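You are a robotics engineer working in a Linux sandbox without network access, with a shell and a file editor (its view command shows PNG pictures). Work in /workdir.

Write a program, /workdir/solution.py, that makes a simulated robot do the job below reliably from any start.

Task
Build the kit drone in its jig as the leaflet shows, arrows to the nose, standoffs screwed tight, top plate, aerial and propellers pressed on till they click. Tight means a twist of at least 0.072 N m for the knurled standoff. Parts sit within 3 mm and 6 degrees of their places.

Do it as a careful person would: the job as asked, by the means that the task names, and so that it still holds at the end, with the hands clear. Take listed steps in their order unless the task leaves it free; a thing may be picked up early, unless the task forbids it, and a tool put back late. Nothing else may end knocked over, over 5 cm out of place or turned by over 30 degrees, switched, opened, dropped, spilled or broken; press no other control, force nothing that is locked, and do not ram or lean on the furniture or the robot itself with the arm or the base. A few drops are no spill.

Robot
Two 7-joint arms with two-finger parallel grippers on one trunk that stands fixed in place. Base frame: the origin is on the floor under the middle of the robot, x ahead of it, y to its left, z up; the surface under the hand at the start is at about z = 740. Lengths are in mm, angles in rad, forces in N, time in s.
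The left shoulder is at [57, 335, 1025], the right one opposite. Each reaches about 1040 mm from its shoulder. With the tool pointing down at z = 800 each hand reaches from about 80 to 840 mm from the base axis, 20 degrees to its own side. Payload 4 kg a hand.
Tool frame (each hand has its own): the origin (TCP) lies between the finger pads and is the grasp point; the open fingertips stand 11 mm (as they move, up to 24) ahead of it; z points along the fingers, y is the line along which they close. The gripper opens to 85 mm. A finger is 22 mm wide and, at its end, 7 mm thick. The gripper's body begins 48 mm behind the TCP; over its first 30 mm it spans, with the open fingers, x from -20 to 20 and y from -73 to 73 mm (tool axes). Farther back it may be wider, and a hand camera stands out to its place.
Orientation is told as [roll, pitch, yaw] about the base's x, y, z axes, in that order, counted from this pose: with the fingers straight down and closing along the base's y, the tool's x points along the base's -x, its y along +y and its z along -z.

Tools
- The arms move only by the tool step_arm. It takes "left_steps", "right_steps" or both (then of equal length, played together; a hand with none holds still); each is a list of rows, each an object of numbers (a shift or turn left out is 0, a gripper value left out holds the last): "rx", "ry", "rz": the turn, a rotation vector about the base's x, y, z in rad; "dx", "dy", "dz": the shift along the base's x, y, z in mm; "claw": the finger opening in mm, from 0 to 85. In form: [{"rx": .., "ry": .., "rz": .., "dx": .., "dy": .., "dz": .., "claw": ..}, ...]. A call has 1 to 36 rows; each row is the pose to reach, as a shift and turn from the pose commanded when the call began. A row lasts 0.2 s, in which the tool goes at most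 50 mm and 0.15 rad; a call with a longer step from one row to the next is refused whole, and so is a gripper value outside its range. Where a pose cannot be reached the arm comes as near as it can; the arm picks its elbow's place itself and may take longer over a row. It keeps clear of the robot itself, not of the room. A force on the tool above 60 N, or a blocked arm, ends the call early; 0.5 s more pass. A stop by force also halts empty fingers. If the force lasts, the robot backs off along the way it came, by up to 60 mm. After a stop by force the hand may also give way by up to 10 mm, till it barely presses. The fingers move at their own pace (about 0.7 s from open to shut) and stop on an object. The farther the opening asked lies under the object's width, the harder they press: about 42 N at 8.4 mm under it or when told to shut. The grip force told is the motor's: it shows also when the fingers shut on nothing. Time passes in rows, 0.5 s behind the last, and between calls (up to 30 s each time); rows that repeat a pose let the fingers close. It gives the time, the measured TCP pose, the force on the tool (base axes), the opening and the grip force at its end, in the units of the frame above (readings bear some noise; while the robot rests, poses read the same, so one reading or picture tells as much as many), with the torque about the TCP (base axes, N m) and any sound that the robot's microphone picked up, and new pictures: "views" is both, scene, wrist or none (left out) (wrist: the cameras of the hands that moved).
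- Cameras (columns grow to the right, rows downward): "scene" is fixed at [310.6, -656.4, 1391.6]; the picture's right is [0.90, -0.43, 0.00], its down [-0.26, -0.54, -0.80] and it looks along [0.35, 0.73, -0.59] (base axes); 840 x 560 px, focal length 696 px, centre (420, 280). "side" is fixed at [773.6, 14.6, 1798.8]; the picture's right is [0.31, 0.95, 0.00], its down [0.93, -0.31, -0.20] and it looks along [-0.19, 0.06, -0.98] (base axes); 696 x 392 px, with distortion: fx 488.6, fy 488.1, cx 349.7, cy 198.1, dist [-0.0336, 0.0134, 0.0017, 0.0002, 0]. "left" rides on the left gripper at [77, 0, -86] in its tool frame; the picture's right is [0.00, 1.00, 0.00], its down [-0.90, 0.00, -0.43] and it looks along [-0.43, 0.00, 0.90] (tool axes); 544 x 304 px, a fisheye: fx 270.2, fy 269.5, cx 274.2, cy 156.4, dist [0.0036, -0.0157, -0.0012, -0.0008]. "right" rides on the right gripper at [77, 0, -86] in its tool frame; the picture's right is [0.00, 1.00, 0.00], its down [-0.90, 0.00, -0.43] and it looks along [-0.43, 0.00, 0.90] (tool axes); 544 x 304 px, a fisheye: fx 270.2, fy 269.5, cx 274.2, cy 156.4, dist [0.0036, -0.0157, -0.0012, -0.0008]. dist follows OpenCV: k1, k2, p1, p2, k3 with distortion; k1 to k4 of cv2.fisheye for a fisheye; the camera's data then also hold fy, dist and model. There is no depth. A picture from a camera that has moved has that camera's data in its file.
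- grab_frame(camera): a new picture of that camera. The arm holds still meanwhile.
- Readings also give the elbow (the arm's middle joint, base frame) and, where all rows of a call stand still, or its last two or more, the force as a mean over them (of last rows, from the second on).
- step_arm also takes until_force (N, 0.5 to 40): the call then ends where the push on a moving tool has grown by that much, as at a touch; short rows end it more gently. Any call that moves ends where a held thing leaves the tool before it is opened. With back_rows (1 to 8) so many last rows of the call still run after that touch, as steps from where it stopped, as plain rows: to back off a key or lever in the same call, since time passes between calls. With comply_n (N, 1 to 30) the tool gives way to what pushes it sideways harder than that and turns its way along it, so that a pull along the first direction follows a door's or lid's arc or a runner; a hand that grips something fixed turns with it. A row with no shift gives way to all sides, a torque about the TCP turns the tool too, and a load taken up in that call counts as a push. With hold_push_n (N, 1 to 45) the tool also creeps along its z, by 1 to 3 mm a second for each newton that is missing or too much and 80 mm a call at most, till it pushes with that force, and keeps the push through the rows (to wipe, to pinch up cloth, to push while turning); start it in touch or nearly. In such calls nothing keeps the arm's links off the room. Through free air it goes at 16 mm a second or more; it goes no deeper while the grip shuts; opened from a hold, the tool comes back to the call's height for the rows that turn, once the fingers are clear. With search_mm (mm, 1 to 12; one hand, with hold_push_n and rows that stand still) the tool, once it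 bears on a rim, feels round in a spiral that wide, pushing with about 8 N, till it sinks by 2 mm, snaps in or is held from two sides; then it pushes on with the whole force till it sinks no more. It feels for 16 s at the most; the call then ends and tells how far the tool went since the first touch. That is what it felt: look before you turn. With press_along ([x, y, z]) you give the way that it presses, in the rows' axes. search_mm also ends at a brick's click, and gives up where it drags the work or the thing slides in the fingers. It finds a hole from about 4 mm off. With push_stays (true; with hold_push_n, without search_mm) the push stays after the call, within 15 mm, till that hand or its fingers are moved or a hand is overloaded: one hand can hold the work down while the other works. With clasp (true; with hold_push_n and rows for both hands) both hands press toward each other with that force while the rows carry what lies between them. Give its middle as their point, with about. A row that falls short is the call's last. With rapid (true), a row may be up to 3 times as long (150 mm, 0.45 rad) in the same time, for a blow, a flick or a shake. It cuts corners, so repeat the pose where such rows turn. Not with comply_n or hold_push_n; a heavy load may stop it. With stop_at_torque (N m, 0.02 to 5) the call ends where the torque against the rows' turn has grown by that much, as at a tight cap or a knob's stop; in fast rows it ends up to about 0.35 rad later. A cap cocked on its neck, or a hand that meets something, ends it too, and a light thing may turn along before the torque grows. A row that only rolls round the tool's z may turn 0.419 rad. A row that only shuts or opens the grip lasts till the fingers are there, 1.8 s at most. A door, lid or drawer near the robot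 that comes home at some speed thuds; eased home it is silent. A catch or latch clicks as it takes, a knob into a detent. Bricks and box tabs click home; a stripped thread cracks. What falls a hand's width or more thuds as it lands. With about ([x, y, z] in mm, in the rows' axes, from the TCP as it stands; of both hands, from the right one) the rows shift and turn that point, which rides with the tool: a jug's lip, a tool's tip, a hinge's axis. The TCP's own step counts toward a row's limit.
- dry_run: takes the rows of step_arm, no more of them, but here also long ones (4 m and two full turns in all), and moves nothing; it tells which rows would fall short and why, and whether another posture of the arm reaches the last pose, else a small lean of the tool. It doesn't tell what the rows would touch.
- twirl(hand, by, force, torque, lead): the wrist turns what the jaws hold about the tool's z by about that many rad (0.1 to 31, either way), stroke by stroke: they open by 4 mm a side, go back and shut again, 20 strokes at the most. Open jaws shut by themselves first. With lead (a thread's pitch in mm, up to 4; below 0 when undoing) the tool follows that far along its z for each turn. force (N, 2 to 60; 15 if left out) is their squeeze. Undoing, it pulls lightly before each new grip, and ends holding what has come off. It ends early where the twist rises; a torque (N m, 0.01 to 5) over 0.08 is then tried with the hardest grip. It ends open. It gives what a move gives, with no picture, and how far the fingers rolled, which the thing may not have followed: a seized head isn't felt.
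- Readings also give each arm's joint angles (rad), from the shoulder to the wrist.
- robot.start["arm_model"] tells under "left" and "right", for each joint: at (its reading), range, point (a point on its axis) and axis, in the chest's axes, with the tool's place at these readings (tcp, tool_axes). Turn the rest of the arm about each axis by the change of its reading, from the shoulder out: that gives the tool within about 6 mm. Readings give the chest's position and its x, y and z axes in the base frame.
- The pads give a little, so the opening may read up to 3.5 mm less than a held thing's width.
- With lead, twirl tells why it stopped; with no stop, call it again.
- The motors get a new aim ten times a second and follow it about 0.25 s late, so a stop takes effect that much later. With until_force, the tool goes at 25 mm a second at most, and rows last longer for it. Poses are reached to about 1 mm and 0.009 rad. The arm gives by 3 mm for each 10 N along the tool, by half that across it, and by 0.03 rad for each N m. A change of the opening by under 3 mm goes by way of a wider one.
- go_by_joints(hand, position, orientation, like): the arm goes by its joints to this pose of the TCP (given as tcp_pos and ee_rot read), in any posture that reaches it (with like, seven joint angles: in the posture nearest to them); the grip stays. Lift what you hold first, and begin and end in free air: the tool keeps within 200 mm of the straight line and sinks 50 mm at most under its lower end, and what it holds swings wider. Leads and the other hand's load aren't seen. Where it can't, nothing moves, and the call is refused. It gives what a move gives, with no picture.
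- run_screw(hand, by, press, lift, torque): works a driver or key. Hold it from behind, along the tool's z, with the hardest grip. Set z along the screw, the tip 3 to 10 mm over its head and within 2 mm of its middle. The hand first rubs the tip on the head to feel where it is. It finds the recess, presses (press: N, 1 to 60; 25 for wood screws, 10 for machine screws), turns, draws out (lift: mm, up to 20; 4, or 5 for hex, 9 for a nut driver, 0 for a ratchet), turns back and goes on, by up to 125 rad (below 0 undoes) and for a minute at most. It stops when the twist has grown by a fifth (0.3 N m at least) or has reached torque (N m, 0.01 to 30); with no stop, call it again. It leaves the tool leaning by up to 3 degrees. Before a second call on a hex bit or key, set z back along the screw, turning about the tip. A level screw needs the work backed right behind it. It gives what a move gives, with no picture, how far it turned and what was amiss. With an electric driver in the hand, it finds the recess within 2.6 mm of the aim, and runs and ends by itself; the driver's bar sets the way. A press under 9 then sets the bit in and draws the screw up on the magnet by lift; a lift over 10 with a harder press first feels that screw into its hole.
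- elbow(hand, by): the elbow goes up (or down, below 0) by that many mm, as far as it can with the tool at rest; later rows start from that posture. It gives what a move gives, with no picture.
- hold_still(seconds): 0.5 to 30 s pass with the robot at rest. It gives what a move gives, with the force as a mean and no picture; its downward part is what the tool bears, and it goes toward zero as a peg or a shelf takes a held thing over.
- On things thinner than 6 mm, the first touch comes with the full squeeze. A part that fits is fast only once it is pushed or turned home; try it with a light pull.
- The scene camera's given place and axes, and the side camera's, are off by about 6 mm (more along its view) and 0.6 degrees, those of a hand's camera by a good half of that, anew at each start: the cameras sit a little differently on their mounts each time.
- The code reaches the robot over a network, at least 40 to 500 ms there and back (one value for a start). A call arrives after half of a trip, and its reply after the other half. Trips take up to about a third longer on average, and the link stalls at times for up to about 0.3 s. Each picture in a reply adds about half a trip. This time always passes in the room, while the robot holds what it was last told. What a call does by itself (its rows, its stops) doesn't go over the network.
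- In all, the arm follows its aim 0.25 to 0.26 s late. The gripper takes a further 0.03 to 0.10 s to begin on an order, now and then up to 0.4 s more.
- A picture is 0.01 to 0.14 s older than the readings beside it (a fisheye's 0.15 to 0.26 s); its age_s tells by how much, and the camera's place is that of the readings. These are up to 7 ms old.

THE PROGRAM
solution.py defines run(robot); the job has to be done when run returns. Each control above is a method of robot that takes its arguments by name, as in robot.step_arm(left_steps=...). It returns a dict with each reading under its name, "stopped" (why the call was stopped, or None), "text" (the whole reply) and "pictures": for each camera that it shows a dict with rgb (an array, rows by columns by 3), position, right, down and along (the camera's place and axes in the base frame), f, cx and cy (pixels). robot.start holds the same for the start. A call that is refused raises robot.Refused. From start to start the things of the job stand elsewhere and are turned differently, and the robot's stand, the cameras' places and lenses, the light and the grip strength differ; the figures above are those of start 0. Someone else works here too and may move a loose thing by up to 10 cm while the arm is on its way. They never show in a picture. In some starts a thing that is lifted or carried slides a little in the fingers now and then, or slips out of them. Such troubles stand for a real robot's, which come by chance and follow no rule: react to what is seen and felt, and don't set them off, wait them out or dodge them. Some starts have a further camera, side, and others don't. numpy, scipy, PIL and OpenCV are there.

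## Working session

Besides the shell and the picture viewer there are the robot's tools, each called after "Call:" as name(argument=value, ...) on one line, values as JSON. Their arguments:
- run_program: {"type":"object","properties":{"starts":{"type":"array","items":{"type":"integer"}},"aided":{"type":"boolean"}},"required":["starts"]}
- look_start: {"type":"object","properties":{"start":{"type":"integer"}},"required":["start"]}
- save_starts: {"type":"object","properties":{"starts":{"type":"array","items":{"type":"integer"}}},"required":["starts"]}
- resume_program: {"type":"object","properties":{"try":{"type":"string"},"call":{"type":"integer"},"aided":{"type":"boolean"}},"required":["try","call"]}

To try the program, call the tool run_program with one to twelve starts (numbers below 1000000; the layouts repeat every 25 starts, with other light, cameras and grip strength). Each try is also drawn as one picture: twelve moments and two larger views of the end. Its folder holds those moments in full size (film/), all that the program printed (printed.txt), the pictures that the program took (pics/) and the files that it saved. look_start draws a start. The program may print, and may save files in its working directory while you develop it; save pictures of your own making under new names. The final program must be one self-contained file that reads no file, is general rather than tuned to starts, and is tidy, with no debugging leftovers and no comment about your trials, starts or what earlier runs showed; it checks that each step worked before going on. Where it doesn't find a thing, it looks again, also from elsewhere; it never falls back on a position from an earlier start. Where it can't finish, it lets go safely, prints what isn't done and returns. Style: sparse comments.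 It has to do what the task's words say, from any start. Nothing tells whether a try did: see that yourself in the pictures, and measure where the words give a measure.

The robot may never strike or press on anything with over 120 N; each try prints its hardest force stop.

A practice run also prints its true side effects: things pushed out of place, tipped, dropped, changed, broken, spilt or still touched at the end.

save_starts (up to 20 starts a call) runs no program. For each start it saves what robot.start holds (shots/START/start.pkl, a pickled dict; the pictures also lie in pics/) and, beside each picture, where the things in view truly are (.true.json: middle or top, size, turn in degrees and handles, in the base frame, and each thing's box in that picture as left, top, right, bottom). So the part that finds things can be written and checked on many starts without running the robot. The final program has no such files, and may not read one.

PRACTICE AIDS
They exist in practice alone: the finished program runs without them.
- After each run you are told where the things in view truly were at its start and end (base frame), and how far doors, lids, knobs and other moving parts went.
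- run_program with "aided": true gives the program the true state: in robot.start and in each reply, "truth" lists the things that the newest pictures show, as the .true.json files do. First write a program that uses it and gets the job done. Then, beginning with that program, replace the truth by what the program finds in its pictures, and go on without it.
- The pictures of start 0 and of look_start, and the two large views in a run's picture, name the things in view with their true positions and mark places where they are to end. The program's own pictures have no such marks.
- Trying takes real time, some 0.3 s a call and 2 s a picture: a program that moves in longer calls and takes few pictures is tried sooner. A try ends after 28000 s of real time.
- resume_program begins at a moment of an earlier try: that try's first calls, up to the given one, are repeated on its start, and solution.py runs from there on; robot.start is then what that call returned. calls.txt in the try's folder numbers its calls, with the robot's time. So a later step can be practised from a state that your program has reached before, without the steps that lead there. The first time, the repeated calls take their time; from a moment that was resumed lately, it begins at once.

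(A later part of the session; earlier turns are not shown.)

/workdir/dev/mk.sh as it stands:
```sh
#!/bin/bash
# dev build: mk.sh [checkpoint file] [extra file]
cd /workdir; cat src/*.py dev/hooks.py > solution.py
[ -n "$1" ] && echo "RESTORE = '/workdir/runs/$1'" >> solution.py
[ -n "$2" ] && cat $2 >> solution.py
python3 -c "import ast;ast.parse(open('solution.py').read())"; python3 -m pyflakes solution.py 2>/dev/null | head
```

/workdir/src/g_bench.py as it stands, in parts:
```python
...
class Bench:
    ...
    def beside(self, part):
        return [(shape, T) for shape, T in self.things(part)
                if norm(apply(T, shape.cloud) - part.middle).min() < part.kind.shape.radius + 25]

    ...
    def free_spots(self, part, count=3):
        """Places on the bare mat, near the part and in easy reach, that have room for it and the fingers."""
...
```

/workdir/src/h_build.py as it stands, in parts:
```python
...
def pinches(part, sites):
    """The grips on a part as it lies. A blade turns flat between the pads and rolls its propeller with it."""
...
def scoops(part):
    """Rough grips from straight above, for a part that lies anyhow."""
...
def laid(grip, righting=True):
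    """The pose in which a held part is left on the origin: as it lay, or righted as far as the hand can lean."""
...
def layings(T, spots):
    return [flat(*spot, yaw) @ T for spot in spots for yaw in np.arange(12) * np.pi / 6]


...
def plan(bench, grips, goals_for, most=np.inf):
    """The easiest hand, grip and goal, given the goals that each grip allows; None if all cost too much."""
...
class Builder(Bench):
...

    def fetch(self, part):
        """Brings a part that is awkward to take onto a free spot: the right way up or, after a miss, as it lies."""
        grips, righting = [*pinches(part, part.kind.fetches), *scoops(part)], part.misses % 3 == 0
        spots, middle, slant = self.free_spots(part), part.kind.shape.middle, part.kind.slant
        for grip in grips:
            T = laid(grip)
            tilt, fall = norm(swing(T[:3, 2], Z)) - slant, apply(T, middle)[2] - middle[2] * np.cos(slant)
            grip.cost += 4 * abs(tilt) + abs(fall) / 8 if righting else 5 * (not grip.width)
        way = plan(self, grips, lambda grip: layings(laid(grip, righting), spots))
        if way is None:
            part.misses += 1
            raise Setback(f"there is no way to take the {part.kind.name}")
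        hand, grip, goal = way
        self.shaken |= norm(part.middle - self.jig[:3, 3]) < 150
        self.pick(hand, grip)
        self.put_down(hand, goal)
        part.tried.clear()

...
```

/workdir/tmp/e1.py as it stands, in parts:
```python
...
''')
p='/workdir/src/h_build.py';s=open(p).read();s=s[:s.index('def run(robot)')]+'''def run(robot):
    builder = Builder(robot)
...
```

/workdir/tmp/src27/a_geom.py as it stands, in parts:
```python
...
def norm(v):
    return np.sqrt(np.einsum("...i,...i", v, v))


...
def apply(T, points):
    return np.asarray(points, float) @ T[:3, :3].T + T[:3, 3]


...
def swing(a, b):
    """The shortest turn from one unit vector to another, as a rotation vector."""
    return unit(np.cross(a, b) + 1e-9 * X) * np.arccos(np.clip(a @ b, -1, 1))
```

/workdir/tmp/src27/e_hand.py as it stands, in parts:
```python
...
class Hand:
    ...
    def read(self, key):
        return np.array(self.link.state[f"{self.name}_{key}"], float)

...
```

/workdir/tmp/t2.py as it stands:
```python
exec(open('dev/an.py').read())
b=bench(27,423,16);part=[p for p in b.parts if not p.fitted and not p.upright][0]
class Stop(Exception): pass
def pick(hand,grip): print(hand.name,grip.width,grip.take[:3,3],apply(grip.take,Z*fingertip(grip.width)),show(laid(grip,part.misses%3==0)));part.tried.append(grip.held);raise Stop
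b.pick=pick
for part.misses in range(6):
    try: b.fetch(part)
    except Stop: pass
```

```bash
cd /workdir && cat dev/notes.sh; grep -h "plan " runs/02[4-7]_start*/trace.txt | awk '{n=NF; c=$(n-2); if (c+0>3.2) print}' | head -70; cat dev/hooks.py; cat dev/drop.py
```

```text
#!/bin/bash
# notes.sh RUN from to : notes with call numbers between checkpoints
awk -v a="CHECKPOINT $2 " -v b="CHECKPOINT $3 " '$1 ~ /^[0-9]+$/ {n=$1} index($0,a){f=1} index($0,b){f=0} f && /^# / && !/^# stock/ {print n, substr($0,3)} f && /leant|struck|knock/ {print n, "!!", substr($0,index($0," g=")+0)}' /workdir/runs/$1/trace.txt | sed -E 's/  +/ /g; s/q=\[[^]]*\]//' | cut -c1-${4:-130}
# plan blue propeller right 5.49 5.39 w=0
# plan blue propeller right 5.40 5.39 w=0
# plan motor board left 3.82 1.44 w=37.6
# plan blue arm left 8.67 8.58 w=25.2
# plan aerial right 6.75 6.35 w=65.42357328512094
# plan blue propeller left 5.47 5.46 w=0
# plan blue propeller right 3.88 3.57 w=13.563184313825161
# plan motor board left 7.99 7.63 w=37.6
# plan motor board left 7.52 7.12 w=37.6
# plan camera left 4.01 3.92 w=19
# plan blue propeller right 5.60 5.39 w=0
# plan orange arm right 4.44 4.38 w=6.7
# plan orange arm right 4.70 4.31 w=6.7
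# plan orange arm right 4.36 3.98 w=6.7
# plan orange arm right 4.32 4.27 w=6.7
# plan orange arm right 4.36 4.31 w=6.7
# plan orange arm right 4.41 4.03 w=6.7
# plan orange arm right 4.42 4.04 w=6.7
# plan orange arm left 4.01 1.58 w=25.2
# plan aerial right 7.45 5.77 w=15.6
# plan aerial right 7.62 6.79 w=15.6
# plan aerial right 4.47 1.94 w=15.6
# plan orange propeller right 5.63 5.25 w=0
# plan blue propeller right 5.44 5.39 w=0
# plan orange arm left 4.77 4.21 w=6.7
# plan standoff right 8.04 7.97 w=11.658899531508382
# plan standoff right 7.87 7.43 w=32.59700195485378
# plan blue propeller right 5.51 5.39 w=0
# plan top plate right 6.98 6.94 w=67.80994557981194
# plan top plate right 5.84 5.75 w=62.84051448033688
# plan top plate right 5.18 5.07 w=60.59084615043241
# plan top plate right 6.98 6.91 w=67.83746476888314
# plan top plate right 8.32 8.24 w=66.67078500150683
# plan top plate left 6.50 6.34 w=61.62571733547861
# plan top plate left 5.72 5.68 w=60.63523463907541
# plan orange arm left 4.43 4.35 w=6.7
# plan orange arm left 3.21 2.02 w=25.2
# plan motor board left 7.83 7.63 w=37.6
# plan camera left 7.57 7.23 w=19
# plan camera left 6.51 6.37 w=19
# plan blue arm left 4.60 3.44 w=25.2
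# plan blue arm left 4.66 4.41 w=6.7
# plan blue propeller right 3.48 3.09 w=0
# plan blue propeller right 5.42 5.39 w=0
# plan blue propeller right 5.42 5.39 w=0
# plan blue propeller right 5.50 5.39 w=0
# plan blue propeller left 3.25 2.52 w=0
# plan blue propeller right 6.02 5.39 w=0
# plan blue propeller right 6.58 5.39 w=0
# plan blue propeller right 6.71 5.39 w=0
# plan blue propeller right 15.10 15.00 w=40.332569621338905
# plan blue propeller right 16.99 16.57 w=13.59382850473105
# plan blue propeller right 17.42 16.97 w=13.595008615394988
# plan blue propeller right 15.38 15.06 w=14.51428601272471
# plan blue propeller right 3.44 3.02 w=0


# ---- DEV hooks
import pickle, time, os
np.set_printoptions(suppress=True, precision=2, linewidth=170)
DEV = dict(n=0, t=0, pics=0, log=open('trace.txt', 'w', buffering=1), t0=time.time())
def trace(control, a, r):
    DEV['n'] += 1
    DEV['t'] = r.get('t', DEV['t'])
    h = a.get('hand') or a.get('camera') or ('left' if 'left_steps' in a else 'right')
    std = ('t:', 'left_', 'right_', 'chest', 'left joints', 'right joints', 'taken')
    extra = ' | '.join(l for l in r['text'].split('\n') if not l.startswith(std))
    rows = a.get(h + '_steps', [])
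    s = f"{DEV['n']} t={DEV['t']} {control} {h} n={len(rows)} { {k: v for k, v in a.items() if not k.endswith('steps') and k not in ('hand', 'camera')} }"
    if rows: s += f" d={np.array([rows[-1].get(k, 0) for k in ('dx', 'dy', 'dz')])} claw={rows[0].get('claw')}"
    if h + '_tcp_pos' in r: s += f" p={r[h + '_tcp_pos']} r={r[h + '_ee_rot']} F={r[h + '_contact_force']} M={r[h + '_torque']} o={r[h + '_opening']} g={r[h + '_gripper_force']}" + (f" q={r[h + '_joint angles']}" if len(rows) > 4 else '')
    DEV['last'] = s + ' ' + extra
    print(DEV['last'], file=DEV['log'])
def keep(view, picture, hand):
    view.n = DEV['n']
    p = dict(picture, hand=hand.name, n=DEV['n'], opening=hand.opening, truth=hand.link.state.get('truth'), cal=(hand.camera.mount, hand.camera.bias), tag=DEV.get('tag'))
    p['rgb'] = cv2.imencode('.png', p['rgb'])[1]
    with open('views.pkl', 'ab') as f: pickle.dump(p, f)
def note(*a):
    print('#', *a, file=DEV['log'])
def show(T):
    return f"{T[:3, 3]} yaw={np.degrees(heading(T)):.1f} tilt={np.degrees(np.arccos(np.clip(T[2, 2], -1, 1))):.1f}"
DEG = np.array([1, 1, 1, 57.3, 57.3, 57.3])
def _held(*a):
    with open('held.pkl', 'ab') as f: pickle.dump((DEV['n'],) + a, f)
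    return DEV['n']
DEV['held'] = _held
DEV['picked'] = lambda b, h: None
RESTORE = None
def checkpoint(b, seats, seat):
    k = seats.index(seat)
    note('CHECKPOINT', k, 'call', DEV['n'], 't', DEV['t'])
    pickle.dump(dict(jig=b.jig, floor=b.floor, boards=[T for _, T in b.boards], table=b.table.__dict__, seats=[b.parts.index(s.part) for s in seats[:k]],
                     parts=[(p.kind.name, p.pose, p.fitted) for p in b.parts], state={k: v for k, v in b.link.state.items() if k != 'pictures'},
                     hands=[(h.camera.__dict__, h.biases, h.order, h.doubt) for h in b.hands]), open(f'cp{k}.pkl', 'wb'))
def restore(b, seats, name):
    d = pickle.load(open(name, 'rb'))
    b.jig, b.floor, b.boards = d['jig'], d['floor'], list(zip((JIG, TRAY), d['boards']))
    b.table = Table.__new__(Table); b.table.__dict__.update(d['table']); b.rough = b.table.cloud()
    for n, T, f in d['parts']:
        b.parts.append(Part(next(k for k in KIT if k.name == n), T)); b.parts[-1].fitted = f
    for s, i in zip(seats, d.get('seats', ())): s.part = b.parts[i]
    for h, (c, bi, o, do) in zip(b.hands, d['hands']):
        h.camera.__dict__.update(c); h.biases = bi; h.order, h.doubt = (o, do) if h.near(o, 3, .03) else (h.tool, 1.0)
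_link, _build = Link.__init__, Builder.build
def _init(self, robot):
    _link(self, robot)
    if RESTORE: self.state = {**pickle.load(open(RESTORE, 'rb'))['state'], **self.state}
def _rebuild(self):
    seats, out = self.seats, None
    if not RESTORE: out = _build(self)
    else:
        restore(self, seats, RESTORE)
        for seat in seats:
            if not seat.part:
                checkpoint(self, seats, seat)
                if not self.persist(lambda: self.attempt(seat), lambda: seat.part): break
    print("done", sum(p.fitted for p in self.parts), DEV['t'], round(time.time() - DEV['t0']), round(time.process_time()))
    return out
Link.__init__, Builder.build = _init, _rebuild

# ---- DEV: the fingers are opened on purpose in mid-carry, to practise recovering
TRIES = 10
_rng = np.random.default_rng(int(os.getcwd().split('start')[-1]) if 'start' in os.getcwd() else None)
_play, _insert, _persist = Hand.play, Builder.insert, Builder.persist
def insert(self, hand, seat, goal):
    DEV['drop'] = not hasattr(seat, 'dropped') and _rng.random() < (0.9 if KIT[seat.kind] == 1 else 0.35)
    seat.dropped = True
    try: return _insert(self, hand, seat, goal)
    finally: DEV['drop'] = False
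def play(self, poses, claw=None, row=0, **o):
    if not (DEV.get('drop') and self.load and len(poses) > 4): return _play(self, poses, claw, row, **o)
    DEV['drop'] = False
    k = int(len(poses) * _rng.uniform(0.25, 1))
    w = self.load.width
    _play(self, poses[:k + 1], w + 12, max(k - 1, 0))
    _play(self, [self.order] * 2, w - 9)
    note('DROP', self.load.part.kind.name, show(self.tool @ self.load.held))
    self.link.state['stopped'] = 'the held thing left the tool'
    return False
def build(self):
    seats = self.seats
    if self.persist(self.set_up, lambda: self.jig is not None):
        for seat in seats:
            if seat.base and not seat.base.part: continue
            if all(s.part for s in seats[:seats.index(seat)]): checkpoint(self, seats, seat)
            else: note('CHECKPOINT', seats.index(seat), 'call', DEV['n'])
            if not self.persist(lambda: self.attempt(seat), lambda: seat.part): note('GAVE UP', seat.kind.name)
            if DEV['n'] > 1900: break
Hand.play, Builder.insert, _build = play, insert, build
_print = print
def print(*a, **k):
    if k or not str(a[0]).startswith('Setback'): _print(*a, **k)
```

```bash
cd /workdir && cat tmp/ed.py && cat > tmp/e4.py <<'EOF'
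p='src/h_build.py'
s=open(p).read()
a=s.index('    def fetch(self, part):'); b=s.index('        if way is None:\n            part.misses')
s=s[:a]+'''    def fetch(self, part):
        """Brings a part that is awkward to take onto a free spot: the right way up or, failing that, as it lies."""
        spots, middle, slant = self.free_spots(part), part.kind.shape.middle, part.kind.slant

        def easiest(righting, most=np.inf):
            grips = [*pinches(part, part.kind.fetches), *scoops(part)]
            for grip in grips:
                T = laid(grip)
                tilt, fall = norm(swing(T[:3, 2], Z)) - slant, apply(T, middle)[2] - middle[2] * np.cos(slant)
                grip.cost += 4 * abs(tilt) + abs(fall) / 8 if righting else 5 * (not grip.width)
            return plan(self, grips, lambda grip: layings(laid(grip, righting), spots), most)

        way = (part.misses % 3 == 0 and easiest(True, 11 if self.beside(part) else np.inf)) or easiest(False)
'''+s[b:]
open(p,'w').write(s)
EOF
python3 tmp/e4.py && bash dev/mk.sh && python3 tmp/t2.py; tail -8 trace.txt 2>/dev/null; cat dev/an.py
```

```text
def sub(f, a, b):
    p='/workdir/src/'+f; s=open(p).read()
    assert s.count(a)==1, (f, a[:60], s.count(a))
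    open(p,'w').write(s.replace(a,b))
def between(f, a, z, b):
    p='/workdir/src/'+f; s=open(p).read()
    assert s.count(a)==1, (f, a[:60], s.count(a))
    i=s.index(a); j=s.index(z,i)
    open(p,'w').write(s[:i]+b+s[j:])
# plan blue propeller right 1.58 1.45 w=13.7
right 13.7 [ 447.98 -171.36  773.45] [ 449.95 -178.41  750.09] [ 4.9  -0.   56.94] yaw=-0.0 tilt=101.4
# plan blue propeller right 1.62 1.45 w=13.7
right 13.7 [ 447.98 -171.36  773.45] [ 449.95 -178.41  750.09] [ 0.39 -0.23 11.11] yaw=118.1 tilt=174.8
# plan blue propeller right 2.28 2.15 w=13.7
right 13.7 [ 447.98 -171.36  773.45] [ 449.95 -178.41  750.09] [-0.39  0.23 11.11] yaw=-61.9 tilt=174.8
# plan blue propeller right 2.31 1.36 w=13.7
right 13.7 [ 450.06 -176.09  772.64] [ 447.54 -173.21  748.45] [ 4.91 -0.   56.98] yaw=180.0 tilt=101.0
# plan blue propeller right 2.40 1.45 w=13.7
right 13.7 [ 450.06 -176.09  772.64] [ 447.54 -173.21  748.45] [-0.39  0.23 11.11] yaw=-61.3 tilt=174.8
# plan blue propeller right 2.41 2.24 w=13.7
right 13.7 [ 447.98 -171.36  773.45] [ 449.95 -178.41  750.09] [ 0.39 -0.23 11.11] yaw=118.1 tilt=174.8
import pickle,sys,time,glob,os
os.chdir('/workdir');sys.path.insert(0,'/workdir/tmp')
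from mont import mont
for f in sorted(glob.glob('src/*.py')): exec(compile(open(f).read(),f,'exec'))
np.set_printoptions(suppress=True,precision=2,linewidth=170)
rad=np.radians;DEG=np.array([1,1,1,57.3,57.3,57.3])
def note(*a): print('#',*a)
def show(T): return f"{T[:3, 3]} yaw={np.degrees(heading(T)):.1f} tilt={np.degrees(np.arccos(np.clip(T[2, 2], -1, 1))):.1f}"
def load(run,start='*'):
    V={};cams={h:Camera() for h in HANDS}
    with open(glob.glob(f'/workdir/runs/{run:03d}_start{start}/views.pkl')[0],'rb') as f:
        while True:
            try: p=pickle.load(f)
            except EOFError: break
            p['rgb']=cv2.imdecode(p['rgb'],1);c=cams[p['hand']];c.mount,c.bias=p.get('cal',(c.mount,c.bias))
            v=View(p,c,p['opening']);v.hand=p['hand'];v.p=p;v.n=p['n'];V[v.n]=v
    return V
def draw(v,shape,T,others=(),size=380,pad=12,gam=.75):
    e=Edges(v,shape,T,others,2)
    uv=v.project(apply(T,shape.corners)).clip(-20,v.size+20);lo=uv.min(0)-pad;hi=uv.max(0)+pad;s=size/(hi-lo).max();lo=(lo+hi)/2-size/s/2
    im=cv2.warpAffine(v.rgb[...,::-1],np.array([[s,0,-lo[0]*s],[0,s,-lo[1]*s]]),(size,size),flags=cv2.INTER_CUBIC)
    im=(255*(im/255.)**gam).astype(np.uint8)
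    ok=(e.strength*np.exp(-.5*(e.found/.7)**2)).max(1) if len(e.at) else []
    for p,o in zip(e.pixel,ok): cv2.circle(im,tuple(((p-lo)*s*8).astype(int)),6,(0,255,0) if o>.3 else (255,0,255),-1,cv2.LINE_AA,3)
    cv2.putText(im,str(v.n),(3,14),0,.5,(0,255,255))
    return im
def raw(V,ns,cols=3,out='tmp/a.png',sc=1): mont([V[n].rgb[...,::-1] for n in ns],cols,out,sc,ns)
S17=(102,103,105,109,110,114,115,116,117,122,123,124)
def truths(V):
    TR={}
    for v in V:
        for t in v.p['truth'] or []:
            if not any(n==t['name'] and norm(np.array(c)-t['centre'])<3 for n,c in TR): TR[(t['name'],tuple(t['centre']))]=t
    return TR
def truejig(V): return [flat(c[0]-160,c[1]+235,750,np.pi) for n,c in truths(V) if 'aerial' in n][0]
def truepose(t):
    n=t['name'];c=np.array(t['centre']);z=t['foot_top_z'][0];y=rad(t['yaw'])
    if 'arm' in n: return flat(*c[:2],z,y)@pose(X*-41)
    if 'prop' in n: return pose(c,turn(Z*y)@turn(X*rad(t['tilt'])))@pose(Z*-5)
    return flat(*c[:2],z,y-np.pi/2)@pose(X*{'bottom plate':3,'top plate':-8,'flight camera':-4}.get(n,0))
_SH={}
def trueshapes(n):
    if not _SH: _SH.update({'bottom plate':[Shape(bottom_solids())],'motor arm':[Shape(arm_solids(c)) for c in(BLUE,ORANGE)],'motor board':[Shape(board_solids(GREEN))],'flight controller':[Shape(board_solids(RED))],'flight camera':[Shape(camera_solids())],'knurled standoff':[Shape(standoff_solids())],'top plate':[Shape(top_solids())],'plug-in aerial':[Shape(aerial_solids())],'push-on propeller':[Shape(propeller_solids(c)) for c in(BLUE,ORANGE)]})
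    return _SH[n]

def cams(V): return [next(v.camera for v in V if v.hand==h) for h in HANDS]
def load17(s):
    V=list(load(17,s).values());M=pickle.load(open('tmp/mounts17.pkl','rb'))[s]
    for c,(m,b) in zip(cams(V),M[0]): c.mount,c.bias=m,b
    return V,M[1]
def helds(run,start):
    H={}
    with open(glob.glob(f'/workdir/runs/{run:03d}_start{start}/held.pkl')[0],'rb') as f:
        while True:
            try: n,k,h=pickle.load(f)
            except EOFError: return H
            H[n]=(next(x for x in KIT if x.name==k),h)
def KN(n): return next(x for x in KIT if x.name==n)
class FakeRobot:
    Refused=Exception
def bench(run,start,k):
    d=pickle.load(open(f'/workdir/runs/{run:03d}_start{start}/cp{k}.pkl','rb'));r=FakeRobot();r.start=d['state'];b=Builder(r)
    b.jig,b.floor,b.boards=d['jig'],d['floor'],list(zip((JIG,TRAY),d['boards']))
    b.table=Table.__new__(Table);b.table.__dict__.update(d['table']);b.rough=b.table.cloud()
    for n,T,f in d['parts']: b.parts.append(Part(KN(n),T));b.parts[-1].fitted=f
    return b
def crop(v,pt,r=55,size=380):
    c=v.project(np.array(pt,float));s=size/2/r
    im=cv2.warpAffine(v.rgb[...,::-1],np.array([[s,0,size/2-c[0]*s],[0,s,size/2-c[1]*s]]),(size,size),flags=cv2.INTER_CUBIC)
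    im=(255*(im/255.)**.75).astype(np.uint8);cv2.putText(im,str(v.n),(3,14),0,.5,(0,255,255));return im
```

```bash
cd /workdir && rm -rf tmp/src29 && cp -r src tmp/src29 && bash dev/mk.sh && tail -3 solution.py && head -12 runs/027_start400/calls.txt | cut -c1-200; cat dev/audit.py
```

```text
    print("done", sum(p.fitted for p in self.parts), DEV['t'], round(time.time() - DEV['t0']), round(time.process_time()))
    return out
Link.__init__, Builder.build = _init, _rebuild
1 2.7 s step_arm
2 3.5 s step_arm
3 4.5 s step_arm
4 12.5 s go_by_joints
5 17.1 s step_arm
6 18.3 s hold_still
7 18.6 s grab_frame
8 20.4 s step_arm
9 21.5 s hold_still
10 21.6 s grab_frame
11 23.6 s step_arm
12 24.7 s hold_still
import sys,glob,re,numpy as np
for d in sorted(glob.glob(f'/workdir/runs/{int(sys.argv[1]):03d}_start*')):
    k=-1;tq={};sn={};arm={};prop={};sg={};frame=[];lean=0;pe=0;cr=0
    for l in open(d+'/trace.txt'):
        if l.startswith('# CHECKPOINT'): k=int(l.split()[2])
        elif l.startswith('# screw'): tq[k]=l.split()[2]+('' if 'torque asked' in last else '!')
        elif l.startswith('# inspect') and ' arm ' in l: arm[k]=float(l.split('[')[1].strip(']\n').split()[5])
        elif l.startswith('# sight') and k>=14: sg[k]=float(l.split('[')[1].strip(']\n').split()[5])
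        elif l.startswith('# inspect') and 'propeller' in l: v=np.array(l.split('[')[1].strip(']\n').split(),float);prop[k]=f'{np.hypot(*v[:2]):.1f}/{v[2]:.1f}/{v[5]:.0f}'
        elif l.startswith('# frame'): frame.append(l.split('[')[0][8:].strip())
        elif l.startswith('# peck'): pe+=1
        elif l[0].isdigit():
            last=l
            if 'snap' in l or 'click' in l: sn[k]=sn.get(k,0)+1
            lean+='leant' in l;cr+='crack' in l
    print(d[-3:],'tq',*tq.values(),'| snaps',''.join(str(sn.get(k,0)) for k in range(18)),'| arms',*[f'{arm.get(k,9):.1f}' for k in (2,3,1,4)],'->',*[f'{x:.1f}' for x in sg.values()],'| props',*prop.values(),'| pecks',pe,'lean',lean,'crack',cr,'| frame',min(frame,default=''),len(frame))
```

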